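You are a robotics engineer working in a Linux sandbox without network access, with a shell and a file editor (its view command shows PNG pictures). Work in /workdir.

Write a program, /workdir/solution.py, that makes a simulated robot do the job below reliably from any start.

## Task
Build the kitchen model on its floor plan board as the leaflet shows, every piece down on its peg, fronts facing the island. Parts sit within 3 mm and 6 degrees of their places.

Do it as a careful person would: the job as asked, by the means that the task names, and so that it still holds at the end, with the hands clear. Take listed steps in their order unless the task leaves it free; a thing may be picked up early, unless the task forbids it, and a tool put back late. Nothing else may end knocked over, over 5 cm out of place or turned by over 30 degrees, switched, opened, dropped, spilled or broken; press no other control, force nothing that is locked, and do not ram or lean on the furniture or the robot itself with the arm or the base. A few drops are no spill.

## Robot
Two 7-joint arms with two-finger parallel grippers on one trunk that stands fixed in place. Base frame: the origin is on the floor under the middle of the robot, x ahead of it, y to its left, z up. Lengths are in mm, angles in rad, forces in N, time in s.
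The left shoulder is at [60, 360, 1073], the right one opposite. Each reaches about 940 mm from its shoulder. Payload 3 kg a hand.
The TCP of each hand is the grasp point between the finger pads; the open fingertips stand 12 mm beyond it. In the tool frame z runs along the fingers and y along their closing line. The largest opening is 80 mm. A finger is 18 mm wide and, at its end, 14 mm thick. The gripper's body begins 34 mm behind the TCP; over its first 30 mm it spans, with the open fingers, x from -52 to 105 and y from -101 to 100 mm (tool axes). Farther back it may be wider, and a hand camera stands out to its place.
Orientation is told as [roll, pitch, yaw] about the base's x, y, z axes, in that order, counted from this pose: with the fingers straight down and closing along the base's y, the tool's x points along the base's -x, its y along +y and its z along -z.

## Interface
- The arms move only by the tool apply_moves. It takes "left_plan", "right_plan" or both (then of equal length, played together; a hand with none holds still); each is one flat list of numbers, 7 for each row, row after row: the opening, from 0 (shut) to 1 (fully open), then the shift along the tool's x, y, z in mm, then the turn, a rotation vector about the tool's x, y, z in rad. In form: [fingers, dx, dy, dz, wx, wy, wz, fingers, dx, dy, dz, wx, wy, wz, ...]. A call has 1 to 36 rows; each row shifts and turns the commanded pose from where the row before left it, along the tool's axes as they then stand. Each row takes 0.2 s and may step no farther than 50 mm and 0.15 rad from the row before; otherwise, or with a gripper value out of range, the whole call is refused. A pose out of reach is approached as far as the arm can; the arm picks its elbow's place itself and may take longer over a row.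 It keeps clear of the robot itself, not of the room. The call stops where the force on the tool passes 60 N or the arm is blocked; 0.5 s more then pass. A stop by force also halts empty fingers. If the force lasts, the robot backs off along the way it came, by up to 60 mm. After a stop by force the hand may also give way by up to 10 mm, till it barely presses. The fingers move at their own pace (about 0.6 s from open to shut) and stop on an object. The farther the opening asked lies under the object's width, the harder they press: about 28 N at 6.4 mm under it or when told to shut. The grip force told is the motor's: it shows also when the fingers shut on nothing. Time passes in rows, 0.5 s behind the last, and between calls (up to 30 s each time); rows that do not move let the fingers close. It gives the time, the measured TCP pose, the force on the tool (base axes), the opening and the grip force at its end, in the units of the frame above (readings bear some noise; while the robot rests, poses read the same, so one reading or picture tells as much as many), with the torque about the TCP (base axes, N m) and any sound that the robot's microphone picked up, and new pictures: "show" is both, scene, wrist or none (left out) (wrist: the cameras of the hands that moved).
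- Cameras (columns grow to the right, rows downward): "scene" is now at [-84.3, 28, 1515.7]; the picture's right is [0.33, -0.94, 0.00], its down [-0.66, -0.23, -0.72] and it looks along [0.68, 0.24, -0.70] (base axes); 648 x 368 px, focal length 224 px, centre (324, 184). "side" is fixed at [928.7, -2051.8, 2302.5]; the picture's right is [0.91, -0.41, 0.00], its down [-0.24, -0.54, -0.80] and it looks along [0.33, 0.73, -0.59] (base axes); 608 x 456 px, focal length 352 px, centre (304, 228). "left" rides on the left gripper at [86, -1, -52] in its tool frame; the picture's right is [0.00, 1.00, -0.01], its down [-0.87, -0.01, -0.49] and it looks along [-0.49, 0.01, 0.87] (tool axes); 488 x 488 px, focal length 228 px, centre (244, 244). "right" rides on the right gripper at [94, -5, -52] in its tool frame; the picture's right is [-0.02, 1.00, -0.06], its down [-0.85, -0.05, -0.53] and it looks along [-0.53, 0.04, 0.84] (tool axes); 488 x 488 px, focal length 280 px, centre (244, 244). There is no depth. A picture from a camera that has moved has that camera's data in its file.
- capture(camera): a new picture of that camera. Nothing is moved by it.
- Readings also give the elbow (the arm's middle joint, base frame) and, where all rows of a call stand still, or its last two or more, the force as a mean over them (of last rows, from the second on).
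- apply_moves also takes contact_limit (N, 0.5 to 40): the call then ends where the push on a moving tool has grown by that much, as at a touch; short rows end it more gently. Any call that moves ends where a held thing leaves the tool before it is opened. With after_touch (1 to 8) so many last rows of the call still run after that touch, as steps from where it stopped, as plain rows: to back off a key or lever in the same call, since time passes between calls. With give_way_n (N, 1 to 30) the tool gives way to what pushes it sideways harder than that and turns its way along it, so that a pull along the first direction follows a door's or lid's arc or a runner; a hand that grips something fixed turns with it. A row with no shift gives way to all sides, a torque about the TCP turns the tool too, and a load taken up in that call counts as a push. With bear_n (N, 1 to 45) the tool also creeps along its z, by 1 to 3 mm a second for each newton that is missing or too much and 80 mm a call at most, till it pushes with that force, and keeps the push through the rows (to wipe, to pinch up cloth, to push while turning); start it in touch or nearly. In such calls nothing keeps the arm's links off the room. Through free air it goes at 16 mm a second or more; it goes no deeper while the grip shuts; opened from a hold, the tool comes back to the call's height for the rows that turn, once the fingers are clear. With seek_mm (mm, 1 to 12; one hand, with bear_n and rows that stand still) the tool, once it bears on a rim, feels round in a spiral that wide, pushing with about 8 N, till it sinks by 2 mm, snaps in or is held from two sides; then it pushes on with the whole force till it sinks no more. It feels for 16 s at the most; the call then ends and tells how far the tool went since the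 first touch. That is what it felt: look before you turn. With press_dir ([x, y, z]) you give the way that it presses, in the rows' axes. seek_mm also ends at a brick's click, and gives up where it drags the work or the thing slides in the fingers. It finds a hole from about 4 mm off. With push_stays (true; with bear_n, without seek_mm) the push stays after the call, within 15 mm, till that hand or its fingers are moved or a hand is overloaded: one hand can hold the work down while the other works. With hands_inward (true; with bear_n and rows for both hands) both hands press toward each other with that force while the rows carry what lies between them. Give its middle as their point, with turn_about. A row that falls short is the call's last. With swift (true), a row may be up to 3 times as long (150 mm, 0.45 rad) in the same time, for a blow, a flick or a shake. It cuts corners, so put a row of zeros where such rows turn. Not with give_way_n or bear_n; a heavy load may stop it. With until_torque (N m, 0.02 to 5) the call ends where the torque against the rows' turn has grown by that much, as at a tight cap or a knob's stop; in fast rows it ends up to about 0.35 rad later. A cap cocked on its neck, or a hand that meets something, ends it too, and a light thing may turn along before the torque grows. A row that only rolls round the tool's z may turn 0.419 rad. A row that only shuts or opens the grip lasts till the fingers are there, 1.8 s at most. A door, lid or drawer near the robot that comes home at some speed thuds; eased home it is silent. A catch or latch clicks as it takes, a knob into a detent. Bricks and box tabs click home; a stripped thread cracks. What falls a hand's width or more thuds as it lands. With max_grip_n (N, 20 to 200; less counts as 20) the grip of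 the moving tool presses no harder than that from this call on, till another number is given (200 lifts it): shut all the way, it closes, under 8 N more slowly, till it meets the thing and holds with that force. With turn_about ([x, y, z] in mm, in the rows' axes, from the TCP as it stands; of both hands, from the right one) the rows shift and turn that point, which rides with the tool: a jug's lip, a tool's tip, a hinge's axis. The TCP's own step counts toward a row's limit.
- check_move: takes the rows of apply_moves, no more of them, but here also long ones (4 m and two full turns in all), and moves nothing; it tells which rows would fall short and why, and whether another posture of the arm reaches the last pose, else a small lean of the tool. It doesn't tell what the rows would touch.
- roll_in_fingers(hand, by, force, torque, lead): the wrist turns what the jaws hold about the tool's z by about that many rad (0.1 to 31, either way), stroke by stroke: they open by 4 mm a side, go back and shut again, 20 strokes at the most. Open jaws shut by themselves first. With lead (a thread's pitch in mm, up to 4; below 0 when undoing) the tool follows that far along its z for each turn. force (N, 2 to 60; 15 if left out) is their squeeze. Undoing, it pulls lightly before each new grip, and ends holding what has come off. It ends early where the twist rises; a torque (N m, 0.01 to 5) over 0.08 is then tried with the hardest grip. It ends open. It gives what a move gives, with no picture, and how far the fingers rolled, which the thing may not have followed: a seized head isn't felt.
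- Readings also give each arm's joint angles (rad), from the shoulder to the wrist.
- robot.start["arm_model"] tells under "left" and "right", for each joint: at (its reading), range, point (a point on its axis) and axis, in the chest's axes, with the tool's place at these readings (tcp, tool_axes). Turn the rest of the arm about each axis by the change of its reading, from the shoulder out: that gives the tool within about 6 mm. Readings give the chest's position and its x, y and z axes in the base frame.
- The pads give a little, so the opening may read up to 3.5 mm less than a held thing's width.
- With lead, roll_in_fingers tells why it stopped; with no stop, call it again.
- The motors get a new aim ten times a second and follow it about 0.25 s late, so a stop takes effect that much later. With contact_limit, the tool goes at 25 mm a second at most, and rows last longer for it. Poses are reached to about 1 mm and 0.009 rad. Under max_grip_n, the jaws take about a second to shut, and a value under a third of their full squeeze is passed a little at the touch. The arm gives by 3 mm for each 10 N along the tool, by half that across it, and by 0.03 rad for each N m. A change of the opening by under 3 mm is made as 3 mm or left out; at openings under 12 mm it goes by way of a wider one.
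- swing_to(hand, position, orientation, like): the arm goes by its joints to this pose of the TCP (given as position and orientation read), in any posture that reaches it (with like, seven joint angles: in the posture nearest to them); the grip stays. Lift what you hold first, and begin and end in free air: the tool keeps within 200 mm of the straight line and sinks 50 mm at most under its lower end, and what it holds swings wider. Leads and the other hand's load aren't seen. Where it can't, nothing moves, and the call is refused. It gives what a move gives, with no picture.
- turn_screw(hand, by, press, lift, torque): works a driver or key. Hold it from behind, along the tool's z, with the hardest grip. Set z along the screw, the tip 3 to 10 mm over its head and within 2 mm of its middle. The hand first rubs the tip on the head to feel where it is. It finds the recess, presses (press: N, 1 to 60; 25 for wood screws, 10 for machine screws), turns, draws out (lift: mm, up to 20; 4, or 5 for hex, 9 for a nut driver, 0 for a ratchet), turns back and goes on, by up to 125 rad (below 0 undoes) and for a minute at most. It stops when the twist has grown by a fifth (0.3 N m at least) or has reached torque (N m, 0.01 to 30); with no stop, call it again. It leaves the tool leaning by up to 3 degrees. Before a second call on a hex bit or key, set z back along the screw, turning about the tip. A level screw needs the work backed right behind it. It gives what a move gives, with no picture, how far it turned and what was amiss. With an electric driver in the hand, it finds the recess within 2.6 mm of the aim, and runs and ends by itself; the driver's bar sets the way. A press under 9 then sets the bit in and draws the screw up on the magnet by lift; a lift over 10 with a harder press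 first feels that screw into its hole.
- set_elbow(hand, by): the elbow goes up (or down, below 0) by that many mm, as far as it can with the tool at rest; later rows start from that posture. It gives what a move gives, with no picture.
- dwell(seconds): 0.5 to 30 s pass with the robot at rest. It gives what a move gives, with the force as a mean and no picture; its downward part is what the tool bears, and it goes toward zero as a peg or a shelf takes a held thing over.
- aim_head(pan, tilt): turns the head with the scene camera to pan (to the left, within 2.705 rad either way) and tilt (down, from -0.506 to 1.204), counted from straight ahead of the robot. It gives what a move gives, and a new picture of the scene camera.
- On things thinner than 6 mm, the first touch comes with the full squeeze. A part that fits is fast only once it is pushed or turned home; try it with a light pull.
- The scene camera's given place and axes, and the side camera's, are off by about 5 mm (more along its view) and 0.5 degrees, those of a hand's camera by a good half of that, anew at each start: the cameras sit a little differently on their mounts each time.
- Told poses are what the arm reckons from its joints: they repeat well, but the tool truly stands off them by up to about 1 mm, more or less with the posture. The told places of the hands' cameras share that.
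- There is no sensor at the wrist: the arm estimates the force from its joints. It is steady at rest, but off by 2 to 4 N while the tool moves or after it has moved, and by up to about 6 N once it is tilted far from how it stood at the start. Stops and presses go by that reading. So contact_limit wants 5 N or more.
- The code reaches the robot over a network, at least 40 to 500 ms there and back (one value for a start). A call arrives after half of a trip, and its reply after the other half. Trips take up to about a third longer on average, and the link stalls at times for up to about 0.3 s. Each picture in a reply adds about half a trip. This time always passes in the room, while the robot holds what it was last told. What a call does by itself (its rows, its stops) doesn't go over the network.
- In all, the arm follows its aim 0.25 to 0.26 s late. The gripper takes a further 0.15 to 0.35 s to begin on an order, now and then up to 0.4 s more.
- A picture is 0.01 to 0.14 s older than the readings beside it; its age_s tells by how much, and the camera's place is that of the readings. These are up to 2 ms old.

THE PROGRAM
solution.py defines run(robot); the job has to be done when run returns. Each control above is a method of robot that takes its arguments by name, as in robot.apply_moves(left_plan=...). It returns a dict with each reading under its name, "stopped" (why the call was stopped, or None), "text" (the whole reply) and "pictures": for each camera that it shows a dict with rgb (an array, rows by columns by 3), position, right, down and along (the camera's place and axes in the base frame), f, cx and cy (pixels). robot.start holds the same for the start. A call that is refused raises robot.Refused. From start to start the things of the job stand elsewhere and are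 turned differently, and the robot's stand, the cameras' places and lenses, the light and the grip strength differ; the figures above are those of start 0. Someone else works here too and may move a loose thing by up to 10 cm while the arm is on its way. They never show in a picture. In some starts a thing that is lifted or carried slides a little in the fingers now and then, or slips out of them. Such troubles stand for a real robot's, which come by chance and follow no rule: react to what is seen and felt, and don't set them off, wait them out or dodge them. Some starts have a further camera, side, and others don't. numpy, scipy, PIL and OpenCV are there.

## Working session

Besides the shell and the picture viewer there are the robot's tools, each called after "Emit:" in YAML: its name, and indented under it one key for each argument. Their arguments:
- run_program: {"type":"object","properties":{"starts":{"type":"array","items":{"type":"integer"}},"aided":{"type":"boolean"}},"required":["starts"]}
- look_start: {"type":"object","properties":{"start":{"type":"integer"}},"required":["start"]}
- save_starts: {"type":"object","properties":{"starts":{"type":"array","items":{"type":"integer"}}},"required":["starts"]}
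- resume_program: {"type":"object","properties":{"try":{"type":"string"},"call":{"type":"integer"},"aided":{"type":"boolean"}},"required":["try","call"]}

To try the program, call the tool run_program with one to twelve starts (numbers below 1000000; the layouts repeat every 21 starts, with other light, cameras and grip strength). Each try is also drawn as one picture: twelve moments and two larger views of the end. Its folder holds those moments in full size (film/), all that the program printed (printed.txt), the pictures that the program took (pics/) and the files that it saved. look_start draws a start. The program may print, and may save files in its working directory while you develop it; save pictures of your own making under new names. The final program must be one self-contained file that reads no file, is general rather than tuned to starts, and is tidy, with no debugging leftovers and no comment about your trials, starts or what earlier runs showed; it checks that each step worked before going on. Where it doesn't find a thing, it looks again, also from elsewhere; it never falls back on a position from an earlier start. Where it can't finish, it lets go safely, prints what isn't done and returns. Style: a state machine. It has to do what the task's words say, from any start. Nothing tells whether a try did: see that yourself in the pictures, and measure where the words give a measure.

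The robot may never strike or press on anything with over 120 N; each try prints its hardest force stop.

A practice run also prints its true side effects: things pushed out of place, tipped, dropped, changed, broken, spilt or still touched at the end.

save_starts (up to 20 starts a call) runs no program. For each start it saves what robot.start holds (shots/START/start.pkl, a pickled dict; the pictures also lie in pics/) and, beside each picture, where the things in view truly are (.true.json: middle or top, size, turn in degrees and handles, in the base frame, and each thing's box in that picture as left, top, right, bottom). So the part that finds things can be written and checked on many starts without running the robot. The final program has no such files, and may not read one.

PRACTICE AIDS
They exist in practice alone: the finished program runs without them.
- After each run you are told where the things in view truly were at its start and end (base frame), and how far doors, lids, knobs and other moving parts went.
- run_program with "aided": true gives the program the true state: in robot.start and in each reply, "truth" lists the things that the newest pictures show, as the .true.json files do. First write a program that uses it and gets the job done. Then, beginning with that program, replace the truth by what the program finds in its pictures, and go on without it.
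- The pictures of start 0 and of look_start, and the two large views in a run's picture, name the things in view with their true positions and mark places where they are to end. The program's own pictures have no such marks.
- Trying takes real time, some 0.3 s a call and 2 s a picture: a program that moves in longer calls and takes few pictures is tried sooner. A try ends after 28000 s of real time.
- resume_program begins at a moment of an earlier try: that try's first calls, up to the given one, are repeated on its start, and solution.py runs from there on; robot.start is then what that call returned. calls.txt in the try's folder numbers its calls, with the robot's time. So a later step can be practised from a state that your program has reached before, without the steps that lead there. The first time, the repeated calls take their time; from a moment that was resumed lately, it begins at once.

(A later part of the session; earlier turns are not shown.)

Emit:
run_program:
  starts: [0,1,2,3,4,5,6,7,8,9,10]
  aided: true

```text
start 0: the program crashed; ended at 1 s after 3 calls; force stops 0; side effects: none; picture: runs/008_start0/film.png
truly, at the start (base frame, mm): floor plan board middle [744.0, 172.0, 750.0], turned -66.0 degrees; corner block middle [556.0, 383.0, 759.0], turned 31.0 degrees; narrow cabinet block middle [646.0, -46.0, 759.0], turned -64.0 degrees; drawer block middle [557.0, 437.0, 759.0], turned -105.0 degrees; dishwasher block middle [588.0, 181.0, 759.0], turned -94.0 degrees; sink block middle [824.0, -40.0, 759.0], turned -165.0 degrees; wide cabinet block middle [691.0, 417.0, 759.0], turned -169.0 degrees; microwave block middle [691.0, 633.0, 789.0], turned 80.0 degrees; fridge block middle [534.0, 614.0, 789.0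], turned -115.0 degrees; oven block middle [704.0, 479.0, 789.0], turned 151.0 degrees; pantry block middle [741.0, 589.0, 789.0], turned 173.0 degrees; cupboard wall block middle [780.0, 425.0, 799.0], turned 51.0 degrees; island block middle [739.0, -83.0, 757.0], turned -102.0 degrees; model island slab middle [695.0, -169.0, 744.0], turned 1.0 degrees; hob block middle [878.0, -54.0, 741.0], turned 94.0 degrees; model bowl piece middle [835.0, -200.0, 744.0], turned 153.0 degrees
truly, at the end (base frame, mm): floor plan board middle [744.0, 172.0, 750.0], turned -66.0 degrees; corner block middle [556.0, 383.0, 759.0], turned 31.0 degrees; narrow cabinet block middle [646.0, -46.0, 759.0], turned -64.0 degrees; drawer block middle [557.0, 437.0, 759.0], turned -105.0 degrees; dishwasher block middle [588.0, 181.0, 759.0], turned -94.0 degrees; sink block middle [824.0, -40.0, 759.0], turned -165.0 degrees; wide cabinet block middle [691.0, 417.0, 759.0], turned -169.0 degrees; microwave block middle [691.0, 633.0, 789.0], turned 80.0 degrees; fridge block middle [534.0, 614.0, 789.0], turned -115.0 degrees; oven block middle [704.0, 479.0, 789.0], turned 151.0 degrees; pantry block middle [741.0, 589.0, 789.0], turned 173.0 degrees; cupboard wall block middle [780.0, 425.0, 799.0], turned 51.0 degrees; island block middle [739.0, -83.0, 757.0], turned -102.0 degrees; model island slab middle [695.0, -169.0, 744.0], turned 1.0 degrees; hob block middle [878.0, -54.0, 741.0], turned 94.0 degrees; model bowl piece middle [835.0, -200.0, 744.0], turned 153.0 degrees
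Traceback (most recent call last):
  File "solution.py", line 736, in run
    for a in arms.values(): a.follow([shifted(a.aim,(1140-a.aim[2,3])*UP),pose((380,a.side*330,1140),FINGERS_DOWN)])
                            ~~~~~~~~^^^^^^^^^^^^^^^^^^^^^^^^^^^^^^^^^^^^^^^^^^^^^^^^^^^^^^^^^^^^^^^^^^^^^^^^^^^^^^^^
  File "solution.py", line 614, in follow
    self.read(self.robot.apply_moves(**{self.hand + "_plan": [float(v) for v in rows]}, **options))
              ~~~~~~~~~~~~~~~~~~~~~~^^^^^^^^^^^^^^^^^^^^^^^^^^^^^^^^^^^^^^^^^^^^^^^^^^^^^^^^^^^^^^
Refused: 1.00125 is not a number from 0 to 1

start 1: the program ran to its end; ended at 127 s after 80 calls; force stops 0; side effects: none; picture: runs/008_start1/film.png
truly, at the start (base frame, mm): floor plan board middle [625.0, 108.0, 764.0], turned -81.0 degrees; corner block middle [476.0, 472.0, 773.0], turned 29.0 degrees; narrow cabinet block middle [569.0, -150.0, 773.0], turned 25.0 degrees; drawer block middle [560.0, -295.0, 773.0], turned 10.0 degrees; dishwasher block middle [720.0, -136.0, 773.0], turned -104.0 degrees; sink block middle [418.0, 266.0, 773.0], turned 149.0 degrees; wide cabinet block middle [501.0, 382.0, 773.0], turned 11.0 degrees; microwave block middle [599.0, 363.0, 806.0], turned -59.0 degrees; fridge block middle [681.0, 326.0, 806.0], turned 130.0 degrees; oven block middle [561.0, 300.0, 806.0], turned 126.0 degrees; pantry block middle [502.0, 273.0, 806.0], turned 102.0 degrees; cupboard wall block middle [856.0, 388.0, 773.0], turned -168.0 degrees; island block middle [479.0, -223.0, 772.0], turned -89.0 degrees; model island slab middle [634.0, -274.0, 757.0], turned -178.0 degrees; hob block middle [653.0, -199.0, 754.0], turned 0.0 degrees; model bowl piece middle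 [750.0, -228.0, 757.0], turned -68.0 degrees
truly, at the end (base frame, mm): floor plan board middle [625.0, 108.0, 764.0], turned -81.0 degrees; corner block middle [476.0, 472.0, 773.0], turned 29.0 degrees; narrow cabinet block middle [569.0, -150.0, 773.0], turned 25.0 degrees; drawer block middle [560.0, -295.0, 773.0], turned 10.0 degrees; dishwasher block middle [720.0, -136.0, 773.0], turned -104.0 degrees; sink block middle [418.0, 266.0, 773.0], turned 149.0 degrees; wide cabinet block middle [501.0, 382.0, 773.0], turned 11.0 degrees; microwave block middle [599.0, 363.0, 806.0], turned -59.0 degrees; fridge block middle [681.0, 326.0, 806.0], turned 130.0 degrees; oven block middle [561.0, 300.0, 806.0], turned 126.0 degrees; pantry block middle [502.0, 273.0, 806.0], turned 102.0 degrees; cupboard wall block middle [856.0, 388.0, 773.0], turned -168.0 degrees; island block middle [479.0, -223.0, 772.0], turned -89.0 degrees; model island slab middle [634.0, -274.0, 757.0], turned -178.0 degrees; hob block middle [653.0, -199.0, 754.0], turned 0.0 degrees; model bowl piece middle [750.0, -228.0, 757.0], turned -68.0 degrees

start 2: the program ran to its end; ended at 93 s after 80 calls; force stops 0; side effects: none; picture: runs/008_start2/film.png
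truly, at the start (base frame, mm): floor plan board middle [685.0, 234.0, 746.0], turned -84.0 degrees; corner block middle [622.0, -16.0, 755.0], turned 47.0 degrees; narrow cabinet block middle [541.0, 606.0, 755.0], turned -116.0 degrees; drawer block middle [738.0, 653.0, 755.0], turned -126.0 degrees; dishwasher block middle [774.0, -76.0, 755.0], turned -45.0 degrees; sink block middle [712.0, -41.0, 755.0], turned -102.0 degrees; wide cabinet block middle [525.0, 109.0, 755.0], turned -62.0 degrees; microwave block middle [484.0, 553.0, 784.0], turned 41.0 degrees; fridge block middle [638.0, 451.0, 784.0], turned -106.0 degrees; oven block middle [666.0, 540.0, 784.0], turned -53.0 degrees; pantry block middle [612.0, 531.0, 784.0], turned -165.0 degrees; cupboard wall block middle [823.0, 463.0, 784.0], turned -174.0 degrees; island block middle [543.0, -75.0, 753.0], turned -41.0 degrees; model island slab middle [727.0, 37.0, 740.0], turned -82.0 degrees; hob block middle [806.0, 11.0, 737.0], turned 145.0 degrees; model bowl piece middle [676.0, -145.0, 740.0], turned 142.0 degrees
truly, at the end (base frame, mm): floor plan board middle [685.0, 234.0, 746.0], turned -84.0 degrees; corner block middle [622.0, -16.0, 755.0], turned 47.0 degrees; narrow cabinet block middle [541.0, 606.0, 755.0], turned -116.0 degrees; drawer block middle [738.0, 653.0, 755.0], turned -126.0 degrees; dishwasher block middle [774.0, -76.0, 755.0], turned -45.0 degrees; sink block middle [712.0, -41.0, 755.0], turned -102.0 degrees; wide cabinet block middle [525.0, 109.0, 755.0], turned -62.0 degrees; microwave block middle [484.0, 553.0, 784.0], turned 41.0 degrees; fridge block middle [638.0, 451.0, 784.0], turned -106.0 degrees; oven block middle [666.0, 540.0, 784.0],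 turned -53.0 degrees; pantry block middle [612.0, 531.0, 784.0], turned -165.0 degrees; cupboard wall block middle [823.0, 463.0, 784.0], turned -174.0 degrees; island block middle [543.0, -75.0, 753.0], turned -41.0 degrees; model island slab middle [727.0, 37.0, 740.0], turned -82.0 degrees; hob block middle [806.0, 11.0, 737.0], turned 145.0 degrees; model bowl piece middle [676.0, -145.0, 740.0], turned 142.0 degrees

start 3: the program ran to its end; ended at 96 s after 81 calls; force stops 0; side effects: none; picture: runs/008_start3/film.png
truly, at the start (base frame, mm): floor plan board middle [717.0, 115.0, 750.0], turned -101.0 degrees; corner block middle [855.0, 482.0, 759.0], turned 76.0 degrees; narrow cabinet block middle [671.0, 326.0, 759.0], turned 27.0 degrees; drawer block middle [753.0, 339.0, 759.0], turned 179.0 degrees; dishwasher block middle [586.0, -49.0, 759.0], turned -81.0 degrees; sink block middle [689.0, -199.0, 759.0], turned 78.0 degrees; wide cabinet block middle [554.0, 164.0, 759.0], turned -49.0 degrees; microwave block middle [928.0, 336.0, 792.0], turned 155.0 degrees; fridge block middle [773.0, 485.0, 792.0], turned -127.0 degrees; oven block middle [936.0, 190.0, 792.0], turned -162.0 degrees; pantry block middle [595.0, 333.0, 792.0], turned 12.0 degrees; cupboard wall block middle [661.0, 444.0, 792.0], turned -157.0 degrees; island block middle [576.0, -280.0, 758.0], turned 131.0 degrees; model island slab middle [758.0, -109.0, 743.0], turned -42.0 degrees; hob block middle [745.0, -294.0, 740.0], turned 75.0 degrees; model bowl piece middle [765.0, -236.0, 743.0], turned -147.0 degrees
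truly, at the end (base frame, mm): floor plan board middle [717.0, 115.0, 750.0], turned -101.0 degrees; corner block middle [855.0, 482.0, 759.0], turned 76.0 degrees; narrow cabinet block middle [671.0, 326.0, 759.0], turned 27.0 degrees; drawer block middle [753.0, 339.0, 759.0], turned 179.0 degrees; dishwasher block middle [586.0, -49.0, 759.0], turned -81.0 degrees; sink block middle [689.0, -199.0, 759.0], turned 78.0 degrees; wide cabinet block middle [554.0, 164.0, 759.0], turned -49.0 degrees; microwave block middle [928.0, 336.0, 792.0], turned 155.0 degrees; fridge block middle [773.0, 485.0, 792.0], turned -127.0 degrees; oven block middle [936.0, 190.0, 792.0], turned -162.0 degrees; pantry block middle [595.0, 333.0, 792.0], turned 12.0 degrees; cupboard wall block middle [661.0, 444.0, 792.0], turned -157.0 degrees; island block middle [576.0, -280.0, 758.0], turned 131.0 degrees; model island slab middle [758.0, -109.0, 743.0], turned -42.0 degrees; hob block middle [745.0, -294.0, 740.0], turned 75.0 degrees; model bowl piece middle [765.0, -236.0, 743.0], turned -147.0 degrees

start 4: the program ran to its end; ended at 100 s after 80 calls; force stops 0; side effects: none; picture: runs/008_start4/film.png
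truly, at the start (base frame, mm): floor plan board middle [452.0, 104.0, 751.0], turned -83.0 degrees; corner block middle [286.0, 150.0, 759.0], turned 36.0 degrees; narrow cabinet block middle [287.0, 543.0, 759.0], turned 123.0 degrees; dishwasher block middle [400.0, -292.0, 759.0], turned 66.0 degrees; sink block middle [404.0, -97.0, 759.0], turned -44.0 degrees; wide cabinet block middle [285.0, 283.0, 759.0], turned -70.0 degrees; microwave block middle [451.0, 414.0, 788.0], turned -59.0 degrees; fridge block middle [344.0, 302.0, 788.0], turned 119.0 degrees; oven block middle [252.0, 438.0, 788.0], turned 141.0 degrees; pantry block middle [661.0, 243.0, 788.0], turned -22.0 degrees; cupboard wall block middle [550.0, 444.0, 788.0], turned 160.0 degrees; island block middle [573.0, -193.0, 758.0], turned 60.0 degrees; model island slab middle [574.0, -72.0, 745.0], turned 170.0 degrees; hob block middle [411.0, -179.0, 742.0], turned 135.0 degrees; model bowl piece middle [476.0, -128.0, 745.0], turned 74.0 degrees; model stool piece middle [279.0, 26.0, 755.0], turned 104.0 degrees
truly, at the end (base frame, mm): floor plan board middle [452.0, 104.0, 751.0], turned -83.0 degrees; corner block middle [286.0, 150.0, 759.0], turned 36.0 degrees; narrow cabinet block middle [287.0, 543.0, 759.0], turned 123.0 degrees; drawer block middle [255.0, 506.0, 759.0], turned -42.0 degrees; dishwasher block middle [400.0, -292.0, 759.0], turned 66.0 degrees; sink block middle [404.0, -97.0, 759.0], turned -44.0 degrees; wide cabinet block middle [285.0, 283.0, 759.0], turned -70.0 degrees; microwave block middle [451.0, 414.0, 788.0], turned -59.0 degrees; fridge block middle [344.0, 302.0, 788.0], turned 119.0 degrees; oven block middle [252.0, 438.0, 788.0], turned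 141.0 degrees; pantry block middle [661.0, 243.0, 788.0], turned -22.0 degrees; cupboard wall block middle [550.0, 444.0, 788.0], turned 160.0 degrees; island block middle [573.0, -193.0, 758.0], turned 60.0 degrees; model island slab middle [574.0, -72.0, 745.0], turned 170.0 degrees; hob block middle [411.0, -179.0, 742.0], turned 135.0 degrees; model bowl piece middle [476.0, -128.0, 745.0], turned 74.0 degrees

start 5: the program ran to its end; ended at 106 s after 80 calls; force stops 0; side effects: none; picture: runs/008_start5/film.png
truly, at the start (base frame, mm): floor plan board middle [770.0, 227.0, 747.0], turned -89.0 degrees; corner block middle [553.0, 522.0, 756.0], turned 133.0 degrees; narrow cabinet block middle [569.0, -35.0, 756.0], turned 151.0 degrees; drawer block middle [615.0, 145.0, 756.0], turned -85.0 degrees; dishwasher block middle [702.0, 482.0, 756.0], turned -157.0 degrees; sink block middle [559.0, 59.0, 756.0], turned -111.0 degrees; wide cabinet block middle [736.0, -41.0, 756.0], turned -173.0 degrees; microwave block middle [947.0, 397.0, 788.0], turned -175.0 degrees; fridge block middle [566.0, 300.0, 788.0], turned -46.0 degrees; oven block middle [693.0, 589.0, 788.0], turned 168.0 degrees; pantry block middle [621.0, 490.0, 788.0], turned 44.0 degrees; cupboard wall block middle [846.0, 544.0, 747.0], turned -111.0 degrees; island block middle [623.0, -242.0, 754.0], turned 137.0 degrees; model island slab middle [830.0, 1.0, 740.0], turned 82.0 degrees; hob block middle [751.0, -104.0, 737.0], turned 143.0 degrees; model bowl piece middle [771.0, 10.0, 740.0], turned 100.0 degrees
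truly, at the end (base frame, mm): floor plan board middle [770.0, 227.0, 747.0], turned -89.0 degrees; corner block middle [553.0, 522.0, 756.0], turned 133.0 degrees; narrow cabinet block middle [569.0, -35.0, 756.0], turned 151.0 degrees; drawer block middle [615.0, 145.0, 756.0], turned -85.0 degrees; dishwasher block middle [702.0, 482.0, 756.0], turned -157.0 degrees; sink block middle [559.0, 59.0, 756.0], turned -111.0 degrees; wide cabinet block middle [736.0, -41.0, 756.0], turned -173.0 degrees; microwave block middle [947.0, 397.0, 788.0], turned -175.0 degrees; fridge block middle [566.0, 300.0, 788.0], turned -46.0 degrees; oven block middle [693.0, 589.0, 788.0], turned 168.0 degrees; pantry block middle [621.0, 490.0, 788.0], turned 44.0 degrees; cupboard wall block middle [846.0, 544.0, 747.0], turned -111.0 degrees; island block middle [623.0, -242.0, 754.0], turned 137.0 degrees; model island slab middle [830.0, 1.0, 740.0], turned 82.0 degrees; hob block middle [751.0, -104.0, 737.0], turned 143.0 degrees; model bowl piece middle [771.0, 10.0, 740.0], turned 100.0 degrees

start 6: the program ran to its end; ended at 109 s after 80 calls; force stops 0; side effects: none; picture: runs/008_start6/film.png
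truly, at the start (base frame, mm): floor plan board middle [520.0, 83.0, 746.0], turned -91.0 degrees; corner block middle [337.0, -279.0, 756.0], turned 14.0 degrees; narrow cabinet block middle [458.0, -167.0, 756.0], turned -177.0 degrees; drawer block middle [385.0, 554.0, 756.0], turned 70.0 degrees; dishwasher block middle [549.0, -289.0, 756.0], turned 48.0 degrees; sink block middle [361.0, 430.0, 756.0], turned 157.0 degrees; wide cabinet block middle [352.0, -114.0, 756.0], turned -13.0 degrees; microwave block middle [507.0, 529.0, 789.0], turned 171.0 degrees; fridge block middle [778.0, 289.0, 789.0], turned -96.0 degrees; oven block middle [349.0, 240.0, 789.0], turned -62.0 degrees; pantry block middle [502.0, 324.0, 789.0], turned -58.0 degrees; cupboard wall block middle [611.0, 471.0, 789.0], turned 45.0 degrees; island block middle [449.0, -295.0, 754.0], turned -24.0 degrees; model island slab middle [573.0, -121.0, 739.0], turned 152.0 degrees; hob block middle [363.0, -207.0, 736.0], turned 32.0 degrees; model bowl piece middle [598.0, -197.0, 739.0], turned -20.0 degrees
truly, at the end (base frame, mm): floor plan board middle [520.0, 83.0, 746.0], turned -91.0 degrees; corner block middle [337.0, -279.0, 756.0], turned 14.0 degrees; narrow cabinet block middle [458.0, -167.0, 756.0], turned -177.0 degrees; drawer block middle [385.0, 554.0, 756.0], turned 70.0 degrees; dishwasher block middle [549.0, -289.0, 756.0], turned 48.0 degrees; sink block middle [361.0, 430.0, 756.0], turned 157.0 degrees; wide cabinet block middle [352.0, -114.0, 756.0], turned -13.0 degrees; microwave block middle [507.0, 529.0, 789.0], turned 171.0 degrees; fridge block middle [778.0, 289.0, 789.0], turned -96.0 degrees; oven block middle [349.0, 240.0, 789.0], turned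 -62.0 degrees; pantry block middle [502.0, 324.0, 789.0], turned -58.0 degrees; cupboard wall block middle [611.0, 471.0, 789.0], turned 45.0 degrees; island block middle [449.0, -295.0, 754.0], turned -24.0 degrees; model island slab middle [573.0, -121.0, 739.0], turned 152.0 degrees; hob block middle [363.0, -207.0, 736.0], turned 32.0 degrees; model bowl piece middle [598.0, -197.0, 739.0], turned -20.0 degrees

start 7: the program ran to its end; ended at 93 s after 81 calls; force stops 0; side effects: none; picture: runs/008_start7/film.png
truly, at the start (base frame, mm): floor plan board middle [672.0, 212.0, 757.0], turned 18.0 degrees; corner block middle [820.0, -75.0, 766.0], turned -27.0 degrees; narrow cabinet block middle [683.0, 402.0, 766.0], turned 59.0 degrees; drawer block middle [555.0, 38.0, 766.0], turned 43.0 degrees; dishwasher block middle [663.0, 510.0, 766.0], turned -161.0 degrees; sink block middle [512.0, 398.0, 766.0], turned -122.0 degrees; wide cabinet block middle [614.0, -160.0, 766.0], turned -80.0 degrees; microwave block middle [878.0, 594.0, 796.0], turned -91.0 degrees; fridge block middle [528.0, 478.0, 796.0], turned 87.0 degrees; oven block middle [901.0, 392.0, 796.0], turned -120.0 degrees; pantry block middle [564.0, 358.0, 796.0], turned 125.0 degrees; cupboard wall block middle [602.0, 524.0, 796.0], turned 100.0 degrees; island block middle [671.0, -40.0, 764.0], turned -110.0 degrees; model island slab middle [771.0, -5.0, 751.0], turned -81.0 degrees; hob block middle [614.0, -9.0, 747.0], turned 51.0 degrees; model bowl piece middle [529.0, -139.0, 750.0], turned 6.0 degrees
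truly, at the end (base frame, mm): floor plan board middle [672.0, 212.0, 757.0], turned 18.0 degrees; corner block middle [820.0, -75.0, 766.0], turned -27.0 degrees; narrow cabinet block middle [683.0, 402.0, 766.0], turned 59.0 degrees; drawer block middle [555.0, 38.0, 766.0], turned 43.0 degrees; dishwasher block middle [663.0, 510.0, 766.0], turned -161.0 degrees; sink block middle [512.0, 398.0, 766.0], turned -122.0 degrees; wide cabinet block middle [614.0, -160.0, 766.0], turned -80.0 degrees; microwave block middle [878.0, 594.0, 796.0], turned -91.0 degrees; fridge block middle [528.0, 478.0, 796.0], turned 87.0 degrees; oven block middle [901.0, 392.0, 796.0], turned -120.0 degrees; pantry block middle [564.0, 358.0, 796.0], turned 125.0 degrees; cupboard wall block middle [602.0, 524.0, 796.0], turned 100.0 degrees; island block middle [671.0, -40.0, 764.0], turned -110.0 degrees; model island slab middle [771.0, -5.0, 751.0], turned -81.0 degrees; hob block middle [614.0, -9.0, 747.0], turned 51.0 degrees; model bowl piece middle [529.0, -139.0, 750.0], turned 6.0 degrees

start 8: the program ran to its end; ended at 96 s after 81 calls; force stops 0; side effects: none; picture: runs/008_start8/film.png
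truly, at the start (base frame, mm): floor plan board middle [687.0, 196.0, 754.0], turned 12.0 degrees; corner block middle [642.0, 569.0, 764.0], turned 110.0 degrees; narrow cabinet block middle [570.0, -218.0, 764.0], turned -162.0 degrees; drawer block middle [853.0, -58.0, 764.0], turned -58.0 degrees; dishwasher block middle [712.0, 428.0, 764.0], turned -64.0 degrees; sink block middle [658.0, 484.0, 764.0], turned -141.0 degrees; wide cabinet block middle [610.0, -141.0, 764.0], turned 55.0 degrees; microwave block middle [614.0, 339.0, 795.0], turned -169.0 degrees; fridge block middle [562.0, 518.0, 795.0], turned 26.0 degrees; oven block middle [571.0, 410.0, 795.0], turned 43.0 degrees; pantry block middle [604.0, 634.0, 795.0], turned -72.0 degrees; cupboard wall block middle [906.0, 468.0, 757.0], turned 0.0 degrees; island block middle [679.0, -170.0, 762.0], turned 55.0 degrees; model island slab middle [756.0, -27.0, 748.0], turned -93.0 degrees; hob block middle [840.0, -134.0, 745.0], turned -15.0 degrees; model bowl piece middle [788.0, -98.0, 748.0], turned 165.0 degrees
truly, at the end (base frame, mm): floor plan board middle [687.0, 196.0, 754.0], turned 12.0 degrees; corner block middle [642.0, 569.0, 764.0], turned 110.0 degrees; narrow cabinet block middle [570.0, -218.0, 764.0], turned -162.0 degrees; drawer block middle [853.0, -58.0, 764.0], turned -58.0 degrees; dishwasher block middle [712.0, 428.0, 764.0], turned -64.0 degrees; sink block middle [658.0, 484.0, 764.0], turned -141.0 degrees; wide cabinet block middle [610.0, -141.0, 764.0], turned 55.0 degrees; microwave block middle [614.0, 339.0, 795.0], turned -169.0 degrees; fridge block middle [562.0, 518.0, 795.0], turned 26.0 degrees; oven block middle [571.0, 410.0, 795.0], turned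 43.0 degrees; pantry block middle [604.0, 634.0, 795.0], turned -72.0 degrees; cupboard wall block middle [906.0, 468.0, 757.0], turned 0.0 degrees; island block middle [679.0, -170.0, 762.0], turned 55.0 degrees; model island slab middle [756.0, -27.0, 748.0], turned -93.0 degrees; hob block middle [840.0, -134.0, 745.0], turned -15.0 degrees; model bowl piece middle [788.0, -98.0, 748.0], turned 165.0 degrees

start 9: the program ran to its end; ended at 98 s after 81 calls; force stops 0; side effects: none; picture: runs/008_start9/film.png
truly, at the start (base frame, mm): floor plan board middle [508.0, 50.0, 759.0], turned -84.0 degrees; corner block middle [340.0, 115.0, 768.0], turned 18.0 degrees; narrow cabinet block middle [358.0, 388.0, 768.0], turned 16.0 degrees; drawer block middle [325.0, -159.0, 768.0], turned 104.0 degrees; dishwasher block middle [560.0, -147.0, 768.0], turned 114.0 degrees; sink block middle [500.0, -153.0, 768.0], turned 20.0 degrees; wide cabinet block middle [571.0, -257.0, 768.0], turned 55.0 degrees; microwave block middle [331.0, 188.0, 802.0], turned 10.0 degrees; fridge block middle [651.0, 438.0, 802.0], turned 20.0 degrees; oven block middle [342.0, 467.0, 802.0], turned -170.0 degrees; pantry block middle [452.0, 403.0, 802.0], turned 168.0 degrees; cupboard wall block middle [513.0, 306.0, 802.0], turned -12.0 degrees; island block middle [353.0, -281.0, 767.0], turned -63.0 degrees; model island slab middle [448.0, -248.0, 752.0], turned -2.0 degrees; hob block middle [554.0, -372.0, 748.0], turned -145.0 degrees; model bowl piece middle [662.0, 50.0, 752.0], turned -156.0 degrees
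truly, at the end (base frame, mm): floor plan board middle [508.0, 50.0, 759.0], turned -84.0 degrees; corner block middle [340.0, 115.0, 768.0], turned 18.0 degrees; narrow cabinet block middle [358.0, 388.0, 768.0], turned 16.0 degrees; drawer block middle [325.0, -159.0, 768.0], turned 104.0 degrees; dishwasher block middle [560.0, -147.0, 768.0], turned 114.0 degrees; sink block middle [500.0, -153.0, 768.0], turned 20.0 degrees; wide cabinet block middle [571.0, -257.0, 768.0], turned 55.0 degrees; microwave block middle [331.0, 188.0, 802.0], turned 10.0 degrees; fridge block middle [651.0, 438.0, 802.0], turned 20.0 degrees; oven block middle [342.0, 467.0, 802.0], turned -170.0 degrees; pantry block middle [452.0, 403.0, 802.0], turned 168.0 degrees; cupboard wall block middle [513.0, 306.0, 802.0], turned -12.0 degrees; island block middle [353.0, -281.0, 767.0], turned -63.0 degrees; model island slab middle [448.0, -248.0, 752.0], turned -2.0 degrees; hob block middle [554.0, -372.0, 748.0], turned -145.0 degrees; model bowl piece middle [662.0, 50.0, 752.0], turned -156.0 degrees

start 10: the program ran to its end; ended at 94 s after 81 calls; force stops 0; side effects: none; picture: runs/008_start10/film.png
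truly, at the start (base frame, mm): floor plan board middle [583.0, 103.0, 759.0], turned -84.0 degrees; corner block middle [519.0, 461.0, 767.0], turned 105.0 degrees; narrow cabinet block middle [417.0, 90.0, 767.0], turned -109.0 degrees; drawer block middle [424.0, 453.0, 767.0], turned -144.0 degrees; dishwasher block middle [461.0, -177.0, 767.0], turned 179.0 degrees; sink block middle [425.0, -254.0, 767.0], turned -99.0 degrees; wide cabinet block middle [428.0, -30.0, 767.0], turned 100.0 degrees; microwave block middle [746.0, 260.0, 796.0], turned 95.0 degrees; fridge block middle [761.0, 353.0, 796.0], turned 85.0 degrees; oven block middle [518.0, 318.0, 796.0], turned 72.0 degrees; pantry block middle [395.0, 215.0, 796.0], turned 69.0 degrees; cupboard wall block middle [399.0, 529.0, 796.0], turned 147.0 degrees; island block middle [565.0, -233.0, 766.0], turned 35.0 degrees; model island slab middle [396.0, -167.0, 753.0], turned 87.0 degrees; hob block middle [533.0, -85.0, 750.0], turned 154.0 degrees; model stool piece middle [605.0, -317.0, 763.0], turned 173.0 degrees
truly, at the end (base frame, mm): floor plan board middle [583.0, 103.0, 759.0], turned -84.0 degrees; corner block middle [519.0, 461.0, 767.0], turned 105.0 degrees; narrow cabinet block middle [417.0, 90.0, 767.0], turned -109.0 degrees; drawer block middle [424.0, 453.0, 767.0], turned -144.0 degrees; dishwasher block middle [461.0, -177.0, 767.0], turned 179.0 degrees; sink block middle [425.0, -254.0, 767.0], turned -99.0 degrees; wide cabinet block middle [428.0, -30.0, 767.0], turned 100.0 degrees; microwave block middle [746.0, 260.0, 796.0], turned 95.0 degrees; fridge block middle [761.0, 353.0, 796.0], turned 85.0 degrees; oven block middle [518.0, 318.0, 796.0], turned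 72.0 degrees; pantry block middle [395.0, 215.0, 796.0], turned 69.0 degrees; cupboard wall block middle [399.0, 529.0, 796.0], turned 147.0 degrees; island block middle [565.0, -233.0, 766.0], turned 35.0 degrees; model island slab middle [396.0, -167.0, 753.0], turned 87.0 degrees; hob block middle [533.0, -85.0, 750.0], turned 154.0 degrees; model bowl piece middle [381.0, 14.0, 753.0], turned 118.0 degrees
```

Emit:
run_program:
  starts: [11,12,13,15,16,17,18,19,20,21]
  aided: true

```text
start 11: the program crashed; ended at 0 s after 3 calls; force stops 0; side effects: none; picture: runs/009_start11/film.png
truly, at the start (base frame, mm): floor plan board middle [511.0, 112.0, 756.0], turned -87.0 degrees; corner block middle [322.0, -218.0, 765.0], turned -36.0 degrees; narrow cabinet block middle [331.0, 214.0, 765.0], turned -93.0 degrees; drawer block middle [496.0, 370.0, 765.0], turned -81.0 degrees; dishwasher block middle [555.0, 546.0, 765.0], turned -94.0 degrees; sink block middle [627.0, -170.0, 765.0], turned -72.0 degrees; wide cabinet block middle [349.0, -155.0, 765.0], turned -15.0 degrees; microwave block middle [347.0, 4.0, 798.0], turned 128.0 degrees; fridge block middle [695.0, 510.0, 798.0], turned -70.0 degrees; oven block middle [487.0, 453.0, 798.0], turned -140.0 degrees; pantry block middle [423.0, 291.0, 798.0], turned 21.0 degrees; cupboard wall block middle [734.0, 311.0, 798.0], turned -149.0 degrees; island block middle [482.0, -106.0, 764.0], turned 131.0 degrees; model island slab middle [750.0, 190.0, 749.0], turned 175.0 degrees; hob block middle [488.0, -216.0, 745.0], turned -22.0 degrees; model bowl piece middle [391.0, -112.0, 749.0], turned -22.0 degrees
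truly, at the end (base frame, mm): floor plan board middle [511.0, 112.0, 756.0], turned -87.0 degrees; corner block middle [322.0, -218.0, 765.0], turned -36.0 degrees; narrow cabinet block middle [331.0, 214.0, 765.0], turned -93.0 degrees; drawer block middle [496.0, 370.0, 765.0], turned -81.0 degrees; dishwasher block middle [555.0, 546.0, 765.0], turned -94.0 degrees; sink block middle [627.0, -170.0, 765.0], turned -72.0 degrees; wide cabinet block middle [349.0, -155.0, 765.0], turned -15.0 degrees; microwave block middle [347.0, 4.0, 798.0], turned 128.0 degrees; fridge block middle [695.0, 510.0, 798.0], turned -70.0 degrees; oven block middle [487.0, 453.0, 798.0], turned -140.0 degrees; pantry block middle [423.0, 291.0, 798.0], turned 21.0 degrees; cupboard wall block middle [734.0, 311.0, 798.0], turned -149.0 degrees; island block middle [482.0, -106.0, 764.0], turned 131.0 degrees; model island slab middle [750.0, 190.0, 749.0], turned 175.0 degrees; hob block middle [488.0, -216.0, 745.0], turned -22.0 degrees; model bowl piece middle [391.0, -112.0, 749.0], turned -22.0 degrees
Traceback (most recent call last):
  File "solution.py", line 736, in run
    for a in arms.values(): a.follow([shifted(a.aim,(1140-a.aim[2,3])*UP),pose((380,a.side*330,1140),FINGERS_DOWN)])
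                            ~~~~~~~~^^^^^^^^^^^^^^^^^^^^^^^^^^^^^^^^^^^^^^^^^^^^^^^^^^^^^^^^^^^^^^^^^^^^^^^^^^^^^^^^
  File "solution.py", line 614, in follow
    self.read(self.robot.apply_moves(**{self.hand + "_plan": [float(v) for v in rows]}, **options))
              ~~~~~~~~~~~~~~~~~~~~~~^^^^^^^^^^^^^^^^^^^^^^^^^^^^^^^^^^^^^^^^^^^^^^^^^^^^^^^^^^^^^^
Refused: 1.0025 is not a number from 0 to 1

start 12: the program ran to its end; ended at 89 s after 80 calls; force stops 0; side effects: none; picture: runs/009_start12/film.png
truly, at the start (base frame, mm): floor plan board middle [488.0, 100.0, 755.0], turned -82.0 degrees; corner block middle [481.0, 315.0, 764.0], turned 148.0 degrees; narrow cabinet block middle [448.0, -328.0, 764.0], turned -87.0 degrees; drawer block middle [398.0, 392.0, 764.0], turned 32.0 degrees; dishwasher block middle [452.0, -248.0, 764.0], turned -21.0 degrees; sink block middle [283.0, 263.0, 764.0], turned 179.0 degrees; wide cabinet block middle [347.0, -40.0, 764.0], turned -81.0 degrees; microwave block middle [690.0, 296.0, 798.0], turned -141.0 degrees; fridge block middle [534.0, 430.0, 798.0], turned 1.0 degrees; oven block middle [288.0, 379.0, 798.0], turned -135.0 degrees; pantry block middle [364.0, 331.0, 798.0], turned 34.0 degrees; cupboard wall block middle [657.0, 194.0, 798.0], turned -30.0 degrees; island block middle [295.0, 94.0, 763.0], turned -134.0 degrees; model island slab middle [526.0, -175.0, 748.0], turned 115.0 degrees; hob block middle [507.0, -284.0, 744.0], turned -82.0 degrees; model bowl piece middle [379.0, -185.0, 748.0], turned 123.0 degrees
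truly, at the end (base frame, mm): floor plan board middle [488.0, 100.0, 755.0], turned -82.0 degrees; corner block middle [481.0, 315.0, 764.0], turned 148.0 degrees; narrow cabinet block middle [448.0, -328.0, 764.0], turned -87.0 degrees; drawer block middle [398.0, 392.0, 764.0], turned 32.0 degrees; dishwasher block middle [452.0, -248.0, 764.0], turned -21.0 degrees; sink block middle [283.0, 263.0, 764.0], turned 179.0 degrees; wide cabinet block middle [347.0, -40.0, 764.0], turned -81.0 degrees; microwave block middle [690.0, 296.0, 798.0], turned -141.0 degrees; fridge block middle [534.0, 430.0, 798.0], turned 1.0 degrees; oven block middle [288.0, 379.0, 798.0], turned -135.0 degrees; pantry block middle [364.0, 331.0, 798.0], turned 34.0 degrees; cupboard wall block middle [657.0, 194.0, 798.0], turned -30.0 degrees; island block middle [295.0, 94.0, 763.0], turned -134.0 degrees; model island slab middle [526.0, -175.0, 748.0], turned 115.0 degrees; hob block middle [507.0, -284.0, 744.0], turned -82.0 degrees; model bowl piece middle [379.0, -185.0, 748.0], turned 123.0 degrees

start 13: the program ran to its end; ended at 90 s after 80 calls; force stops 0; side effects: none; picture: runs/009_start13/film.png
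truly, at the start (base frame, mm): floor plan board middle [549.0, 107.0, 759.0], turned 153.0 degrees; corner block middle [440.0, 517.0, 767.0], turned 112.0 degrees; narrow cabinet block middle [496.0, -252.0, 767.0], turned -16.0 degrees; drawer block middle [384.0, -231.0, 767.0], turned 26.0 degrees; dishwasher block middle [653.0, 430.0, 767.0], turned -126.0 degrees; sink block middle [355.0, 412.0, 767.0], turned -103.0 degrees; wide cabinet block middle [420.0, -164.0, 767.0], turned -127.0 degrees; microwave block middle [350.0, 138.0, 797.0], turned 5.0 degrees; fridge block middle [382.0, 253.0, 797.0], turned -159.0 degrees; oven block middle [370.0, 350.0, 797.0], turned -156.0 degrees; pantry block middle [436.0, 442.0, 797.0], turned -55.0 degrees; cupboard wall block middle [639.0, 338.0, 762.0], turned -169.0 degrees; island block middle [600.0, -268.0, 766.0], turned 108.0 degrees; model island slab middle [559.0, -122.0, 753.0], turned -80.0 degrees; hob block middle [636.0, -126.0, 750.0], turned -82.0 degrees; model stool piece middle [480.0, -315.0, 763.0], turned 25.0 degrees
truly, at the end (base frame, mm): floor plan board middle [549.0, 107.0, 759.0], turned 153.0 degrees; corner block middle [440.0, 517.0, 767.0], turned 112.0 degrees; narrow cabinet block middle [496.0, -252.0, 767.0], turned -16.0 degrees; drawer block middle [384.0, -231.0, 767.0], turned 26.0 degrees; dishwasher block middle [653.0, 430.0, 767.0], turned -126.0 degrees; sink block middle [355.0, 412.0, 767.0], turned -103.0 degrees; wide cabinet block middle [420.0, -164.0, 767.0], turned -127.0 degrees; microwave block middle [350.0, 138.0, 797.0], turned 5.0 degrees; fridge block middle [382.0, 253.0, 797.0], turned -159.0 degrees; oven block middle [370.0, 350.0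, 797.0], turned -156.0 degrees; pantry block middle [436.0, 442.0, 797.0], turned -55.0 degrees; cupboard wall block middle [639.0, 338.0, 762.0], turned -169.0 degrees; island block middle [600.0, -268.0, 766.0], turned 108.0 degrees; model island slab middle [559.0, -122.0, 753.0], turned -80.0 degrees; hob block middle [636.0, -126.0, 750.0], turned -82.0 degrees; model bowl piece middle [436.0, -211.0, 752.0], turned -158.0 degrees

start 15: the program ran to its end; ended at 85 s after 80 calls; force stops 0; side effects: none; picture: runs/009_start15/film.png
truly, at the start (base frame, mm): floor plan board middle [468.0, 248.0, 752.0], turned -95.0 degrees; corner block middle [326.0, -208.0, 762.0], turned -68.0 degrees; narrow cabinet block middle [258.0, 323.0, 762.0], turned 124.0 degrees; drawer block middle [583.0, -127.0, 762.0], turned -82.0 degrees; dishwasher block middle [294.0, 65.0, 762.0], turned -173.0 degrees; sink block middle [308.0, -64.0, 762.0], turned 17.0 degrees; wide cabinet block middle [243.0, 447.0, 762.0], turned -69.0 degrees; microwave block middle [699.0, 417.0, 795.0], turned 73.0 degrees; fridge block middle [661.0, 303.0, 795.0], turned -8.0 degrees; oven block middle [460.0, 468.0, 795.0], turned -161.0 degrees; pantry block middle [379.0, 544.0, 795.0], turned -18.0 degrees; cupboard wall block middle [625.0, 415.0, 795.0], turned 128.0 degrees; island block middle [409.0, -102.0, 760.0], turned 11.0 degrees; model island slab middle [562.0, 27.0, 746.0], turned 36.0 degrees; hob block middle [297.0, 137.0, 742.0], turned 169.0 degrees; model bowl piece middle [535.0, -166.0, 745.0], turned 2.0 degrees
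truly, at the end (base frame, mm): floor plan board middle [468.0, 248.0, 752.0], turned -95.0 degrees; corner block middle [326.0, -208.0, 762.0], turned -68.0 degrees; narrow cabinet block middle [258.0, 323.0, 762.0], turned 124.0 degrees; drawer block middle [583.0, -127.0, 762.0], turned -82.0 degrees; dishwasher block middle [294.0, 65.0, 762.0], turned -173.0 degrees; sink block middle [308.0, -64.0, 762.0], turned 17.0 degrees; wide cabinet block middle [243.0, 447.0, 762.0], turned -69.0 degrees; microwave block middle [699.0, 417.0, 795.0], turned 73.0 degrees; fridge block middle [661.0, 303.0, 795.0], turned -8.0 degrees; oven block middle [460.0, 468.0, 795.0], turned -161.0 degrees; pantry block middle [379.0, 544.0, 795.0], turned -18.0 degrees; cupboard wall block middle [625.0, 415.0, 795.0], turned 128.0 degrees; island block middle [409.0, -102.0, 760.0], turned 11.0 degrees; model island slab middle [562.0, 27.0, 746.0], turned 36.0 degrees; hob block middle [297.0, 137.0, 742.0], turned 169.0 degrees; model bowl piece middle [535.0, -166.0, 745.0], turned 2.0 degrees

start 16: the program ran to its end; ended at 95 s after 81 calls; force stops 0; side effects: none; picture: runs/009_start16/film.png
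truly, at the start (base frame, mm): floor plan board middle [656.0, 121.0, 759.0], turned -88.0 degrees; corner block middle [689.0, 437.0, 767.0], turned -61.0 degrees; narrow cabinet block middle [533.0, 506.0, 767.0], turned -86.0 degrees; drawer block middle [566.0, 423.0, 767.0], turned -54.0 degrees; dishwasher block middle [777.0, -172.0, 767.0], turned 123.0 degrees; sink block middle [624.0, 532.0, 767.0], turned -130.0 degrees; wide cabinet block middle [502.0, -247.0, 767.0], turned 45.0 degrees; microwave block middle [888.0, 331.0, 796.0], turned 116.0 degrees; fridge block middle [502.0, 439.0, 796.0], turned -73.0 degrees; oven block middle [512.0, 226.0, 796.0], turned 148.0 degrees; pantry block middle [557.0, 319.0, 796.0], turned -172.0 degrees; cupboard wall block middle [506.0, 353.0, 796.0], turned 61.0 degrees; island block middle [508.0, -60.0, 766.0], turned 166.0 degrees; model island slab middle [702.0, -68.0, 753.0], turned -31.0 degrees; hob block middle [711.0, -243.0, 750.0], turned -12.0 degrees; model bowl piece middle [658.0, -239.0, 753.0], turned -72.0 degrees
truly, at the end (base frame, mm): floor plan board middle [656.0, 121.0, 759.0], turned -88.0 degrees; corner block middle [689.0, 437.0, 767.0], turned -61.0 degrees; narrow cabinet block middle [533.0, 506.0, 767.0], turned -86.0 degrees; drawer block middle [566.0, 423.0, 767.0], turned -54.0 degrees; dishwasher block middle [777.0, -172.0, 767.0], turned 123.0 degrees; sink block middle [624.0, 532.0, 767.0], turned -130.0 degrees; wide cabinet block middle [502.0, -247.0, 767.0], turned 45.0 degrees; microwave block middle [888.0, 331.0, 796.0], turned 116.0 degrees; fridge block middle [502.0, 439.0, 796.0], turned -73.0 degrees; oven block middle [512.0, 226.0, 796.0],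 turned 148.0 degrees; pantry block middle [557.0, 319.0, 796.0], turned -172.0 degrees; cupboard wall block middle [506.0, 353.0, 796.0], turned 61.0 degrees; island block middle [508.0, -60.0, 766.0], turned 166.0 degrees; model island slab middle [702.0, -68.0, 753.0], turned -31.0 degrees; hob block middle [711.0, -243.0, 750.0], turned -12.0 degrees; model bowl piece middle [658.0, -239.0, 753.0], turned -72.0 degrees

start 17: the program ran to its end; ended at 94 s after 80 calls; force stops 0; side effects: none; picture: runs/009_start17/film.png
truly, at the start (base frame, mm): floor plan board middle [528.0, 21.0, 743.0], turned -84.0 degrees; corner block middle [363.0, -263.0, 752.0], turned 1.0 degrees; narrow cabinet block middle [388.0, 18.0, 752.0], turned 37.0 degrees; drawer block middle [591.0, -360.0, 752.0], turned -139.0 degrees; dishwasher block middle [403.0, -217.0, 752.0], turned 110.0 degrees; sink block middle [441.0, -371.0, 752.0], turned 175.0 degrees; wide cabinet block middle [395.0, -137.0, 752.0], turned -165.0 degrees; microwave block middle [452.0, 297.0, 781.0], turned 38.0 degrees; fridge block middle [797.0, 288.0, 781.0], turned 43.0 degrees; oven block middle [777.0, 380.0, 781.0], turned 167.0 degrees; pantry block middle [737.0, 57.0, 781.0], turned 176.0 degrees; cupboard wall block middle [729.0, 187.0, 781.0], turned -54.0 degrees; island block middle [559.0, 348.0, 751.0], turned 132.0 degrees; model island slab middle [589.0, -236.0, 738.0], turned -64.0 degrees; hob block middle [507.0, -292.0, 734.0], turned -136.0 degrees; model bowl piece middle [413.0, -308.0, 737.0], turned 156.0 degrees
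truly, at the end (base frame, mm): floor plan board middle [528.0, 21.0, 743.0], turned -84.0 degrees; corner block middle [363.0, -263.0, 752.0], turned 1.0 degrees; narrow cabinet block middle [388.0, 18.0, 752.0], turned 37.0 degrees; drawer block middle [591.0, -360.0, 752.0], turned -139.0 degrees; dishwasher block middle [403.0, -217.0, 752.0], turned 110.0 degrees; sink block middle [441.0, -371.0, 752.0], turned 175.0 degrees; wide cabinet block middle [395.0, -137.0, 752.0], turned -165.0 degrees; microwave block middle [452.0, 297.0, 781.0], turned 38.0 degrees; fridge block middle [797.0, 288.0, 781.0], turned 43.0 degrees; oven block middle [777.0, 380.0, 781.0], turned 167.0 degrees; pantry block middle [737.0, 57.0, 781.0], turned 176.0 degrees; cupboard wall block middle [729.0, 187.0, 781.0], turned -54.0 degrees; island block middle [559.0, 348.0, 751.0], turned 132.0 degrees; model island slab middle [589.0, -236.0, 738.0], turned -64.0 degrees; hob block middle [507.0, -292.0, 734.0], turned -136.0 degrees; model bowl piece middle [413.0, -308.0, 737.0], turned 156.0 degrees

start 18: the program ran to its end; ended at 129 s after 80 calls; force stops 0; side effects: none; picture: runs/009_start18/film.png
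truly, at the start (base frame, mm): floor plan board middle [614.0, 122.0, 762.0], turned -66.0 degrees; corner block middle [873.0, 353.0, 771.0], turned 22.0 degrees; narrow cabinet block middle [580.0, 346.0, 771.0], turned -84.0 degrees; drawer block middle [449.0, 329.0, 771.0], turned 119.0 degrees; dishwasher block middle [537.0, -160.0, 771.0], turned -171.0 degrees; sink block middle [436.0, 54.0, 771.0], turned 14.0 degrees; wide cabinet block middle [716.0, -107.0, 771.0], turned 54.0 degrees; microwave block middle [788.0, 344.0, 801.0], turned 101.0 degrees; fridge block middle [510.0, 387.0, 801.0], turned -74.0 degrees; oven block middle [619.0, 540.0, 801.0], turned 153.0 degrees; pantry block middle [562.0, 494.0, 801.0], turned -170.0 degrees; cupboard wall block middle [421.0, 519.0, 801.0], turned -6.0 degrees; island block middle [606.0, -89.0, 770.0], turned 58.0 degrees; model island slab middle [525.0, -288.0, 756.0], turned -64.0 degrees; hob block middle [748.0, -245.0, 753.0], turned -158.0 degrees; model bowl piece middle [776.0, -147.0, 756.0], turned 77.0 degrees
truly, at the end (base frame, mm): floor plan board middle [614.0, 122.0, 762.0], turned -66.0 degrees; corner block middle [873.0, 353.0, 771.0], turned 22.0 degrees; narrow cabinet block middle [580.0, 346.0, 771.0], turned -84.0 degrees; drawer block middle [449.0, 329.0, 771.0], turned 119.0 degrees; dishwasher block middle [537.0, -160.0, 771.0], turned -171.0 degrees; sink block middle [436.0, 54.0, 771.0], turned 14.0 degrees; wide cabinet block middle [716.0, -107.0, 771.0], turned 54.0 degrees; microwave block middle [788.0, 344.0, 801.0], turned 101.0 degrees; fridge block middle [510.0, 387.0, 801.0], turned -74.0 degrees; oven block middle [619.0, 540.0, 801.0], turned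 153.0 degrees; pantry block middle [562.0, 494.0, 801.0], turned -170.0 degrees; cupboard wall block middle [421.0, 519.0, 801.0], turned -6.0 degrees; island block middle [606.0, -89.0, 770.0], turned 58.0 degrees; model island slab middle [525.0, -288.0, 756.0], turned -64.0 degrees; model stool piece middle [636.0, -302.0, 767.0], turned -69.0 degrees; model stool piece middle [597.0, 393.0, 767.0], turned -11.0 degrees

start 19: the program ran to its end; ended at 92 s after 82 calls; force stops 0; side effects: none; picture: runs/009_start19/film.png
truly, at the start (base frame, mm): floor plan board middle [719.0, 84.0, 762.0], turned -82.0 degrees; corner block middle [774.0, -191.0, 771.0], turned 49.0 degrees; narrow cabinet block middle [554.0, -55.0, 771.0], turned -15.0 degrees; drawer block middle [789.0, 492.0, 771.0], turned -108.0 degrees; dishwasher block middle [528.0, -313.0, 771.0], turned -33.0 degrees; sink block middle [630.0, 400.0, 771.0], turned -49.0 degrees; wide cabinet block middle [600.0, -254.0, 771.0], turned 57.0 degrees; microwave block middle [644.0, 269.0, 802.0], turned 77.0 degrees; fridge block middle [581.0, 290.0, 802.0], turned 66.0 degrees; oven block middle [874.0, 187.0, 802.0], turned -87.0 degrees; pantry block middle [842.0, 488.0, 802.0], turned -25.0 degrees; cupboard wall block middle [917.0, 341.0, 802.0], turned -106.0 degrees; island block middle [673.0, -139.0, 769.0], turned -154.0 degrees; model island slab middle [765.0, -98.0, 756.0], turned -170.0 degrees; hob block middle [768.0, -334.0, 752.0], turned -157.0 degrees; model bowl piece middle [744.0, -232.0, 755.0], turned -75.0 degrees
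truly, at the end (base frame, mm): floor plan board middle [719.0, 84.0, 762.0], turned -82.0 degrees; corner block middle [774.0, -191.0, 771.0], turned 49.0 degrees; narrow cabinet block middle [554.0, -55.0, 771.0], turned -15.0 degrees; dishwasher block middle [528.0, -313.0, 771.0], turned -33.0 degrees; sink block middle [630.0, 400.0, 771.0], turned -49.0 degrees; wide cabinet block middle [600.0, -254.0, 771.0], turned 57.0 degrees; microwave block middle [644.0, 269.0, 802.0], turned 77.0 degrees; fridge block middle [581.0, 290.0, 802.0], turned 66.0 degrees; oven block middle [874.0, 187.0, 802.0], turned -87.0 degrees; pantry block middle [842.0, 488.0, 802.0], turned -25.0 degrees; cupboard wall block middle [917.0, 341.0, 802.0], turned -106.0 degrees; island block middle [673.0, -139.0, 769.0], turned -154.0 degrees; model island slab middle [765.0, -98.0, 756.0], turned -170.0 degrees; hob block middle [768.0, -334.0, 752.0], turned -157.0 degrees; model bowl piece middle [744.0, -232.0, 755.0], turned -75.0 degrees; model stool piece middle [538.0, 229.0, 767.0], turned -148.0 degrees

start 20: the program ran to its end; ended at 113 s after 81 calls; force stops 0; side effects: none; picture: runs/009_start20/film.png
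truly, at the start (base frame, mm): floor plan board middle [526.0, 126.0, 763.0], turned -109.0 degrees; corner block middle [476.0, 411.0, 772.0], turned 29.0 degrees; narrow cabinet block middle [436.0, -88.0, 772.0], turned -146.0 degrees; drawer block middle [350.0, 72.0, 772.0], turned 55.0 degrees; dishwasher block middle [589.0, 464.0, 772.0], turned -8.0 degrees; sink block middle [445.0, -283.0, 772.0], turned 57.0 degrees; wide cabinet block middle [319.0, -250.0, 772.0], turned 42.0 degrees; microwave block middle [494.0, 358.0, 801.0], turned 166.0 degrees; fridge block middle [510.0, 516.0, 801.0], turned -21.0 degrees; oven block middle [782.0, 235.0, 801.0], turned -28.0 degrees; pantry block middle [697.0, 165.0, 801.0], turned 51.0 degrees; cupboard wall block middle [700.0, 353.0, 763.0], turned 170.0 degrees; island block middle [714.0, 449.0, 770.0], turned 163.0 degrees; model island slab middle [558.0, -135.0, 757.0], turned 68.0 degrees; hob block middle [462.0, -174.0, 754.0], turned -109.0 degrees; model bowl piece middle [634.0, -220.0, 757.0], turned -29.0 degrees
truly, at the end (base frame, mm): floor plan board middle [526.0, 126.0, 763.0], turned -109.0 degrees; corner block middle [476.0, 411.0, 772.0], turned 29.0 degrees; narrow cabinet block middle [436.0, -88.0, 772.0], turned -146.0 degrees; drawer block middle [350.0, 72.0, 772.0], turned 55.0 degrees; dishwasher block middle [589.0, 464.0, 772.0], turned -8.0 degrees; sink block middle [445.0, -283.0, 772.0], turned 57.0 degrees; wide cabinet block middle [319.0, -250.0, 772.0], turned 42.0 degrees; microwave block middle [494.0, 358.0, 801.0], turned 166.0 degrees; fridge block middle [510.0, 516.0, 801.0], turned -21.0 degrees; oven block middle [782.0, 235.0, 801.0], turned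 -28.0 degrees; pantry block middle [697.0, 165.0, 801.0], turned 51.0 degrees; cupboard wall block middle [700.0, 353.0, 763.0], turned 170.0 degrees; island block middle [714.0, 449.0, 770.0], turned 163.0 degrees; model island slab middle [558.0, -135.0, 757.0], turned 68.0 degrees; hob block middle [462.0, -174.0, 754.0], turned -109.0 degrees; model bowl piece middle [634.0, -220.0, 757.0], turned -29.0 degrees

start 21: the program ran to its end; ended at 82 s after 80 calls; force stops 0; side effects: none; picture: runs/009_start21/film.png
truly, at the start (base frame, mm): floor plan board middle [744.0, 172.0, 750.0], turned -66.0 degrees; corner block middle [556.0, 383.0, 759.0], turned 31.0 degrees; narrow cabinet block middle [646.0, -46.0, 759.0], turned -64.0 degrees; drawer block middle [557.0, 437.0, 759.0], turned -105.0 degrees; dishwasher block middle [588.0, 181.0, 759.0], turned -94.0 degrees; sink block middle [824.0, -40.0, 759.0], turned -165.0 degrees; wide cabinet block middle [691.0, 417.0, 759.0], turned -169.0 degrees; microwave block middle [691.0, 633.0, 789.0], turned 80.0 degrees; fridge block middle [534.0, 614.0, 789.0], turned -115.0 degrees; oven block middle [704.0, 479.0, 789.0], turned 151.0 degrees; pantry block middle [741.0, 589.0, 789.0], turned 173.0 degrees; cupboard wall block middle [794.0, 398.0, 764.0], turned 55.0 degrees; island block middle [739.0, -83.0, 757.0], turned -102.0 degrees; model island slab middle [695.0, -168.0, 744.0], turned 1.0 degrees; hob block middle [878.0, -54.0, 741.0], turned 94.0 degrees; model bowl piece middle [835.0, -200.0, 744.0], turned 153.0 degrees
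truly, at the end (base frame, mm): floor plan board middle [744.0, 172.0, 750.0], turned -66.0 degrees; corner block middle [556.0, 383.0, 759.0], turned 31.0 degrees; narrow cabinet block middle [646.0, -46.0, 759.0], turned -64.0 degrees; drawer block middle [557.0, 437.0, 759.0], turned -105.0 degrees; dishwasher block middle [588.0, 181.0, 759.0], turned -94.0 degrees; sink block middle [824.0, -40.0, 759.0], turned -165.0 degrees; wide cabinet block middle [691.0, 417.0, 759.0], turned -169.0 degrees; microwave block middle [691.0, 633.0, 789.0], turned 80.0 degrees; fridge block middle [534.0, 614.0, 789.0], turned -115.0 degrees; oven block middle [704.0, 479.0, 789.0], turned 151.0 degrees; cupboard wall block middle [794.0, 398.0, 764.0], turned 55.0 degrees; island block middle [739.0, -83.0, 757.0], turned -102.0 degrees; model island slab middle [695.0, -168.0, 744.0], turned 1.0 degrees; model stool piece middle [636.0, 380.0, 755.0], turned 92.0 degrees; model stool piece middle [590.0, 69.0, 755.0], turned 1.0 degrees; peg rest middle [791.0, 412.0, 750.0], turned -121.0 degrees
```

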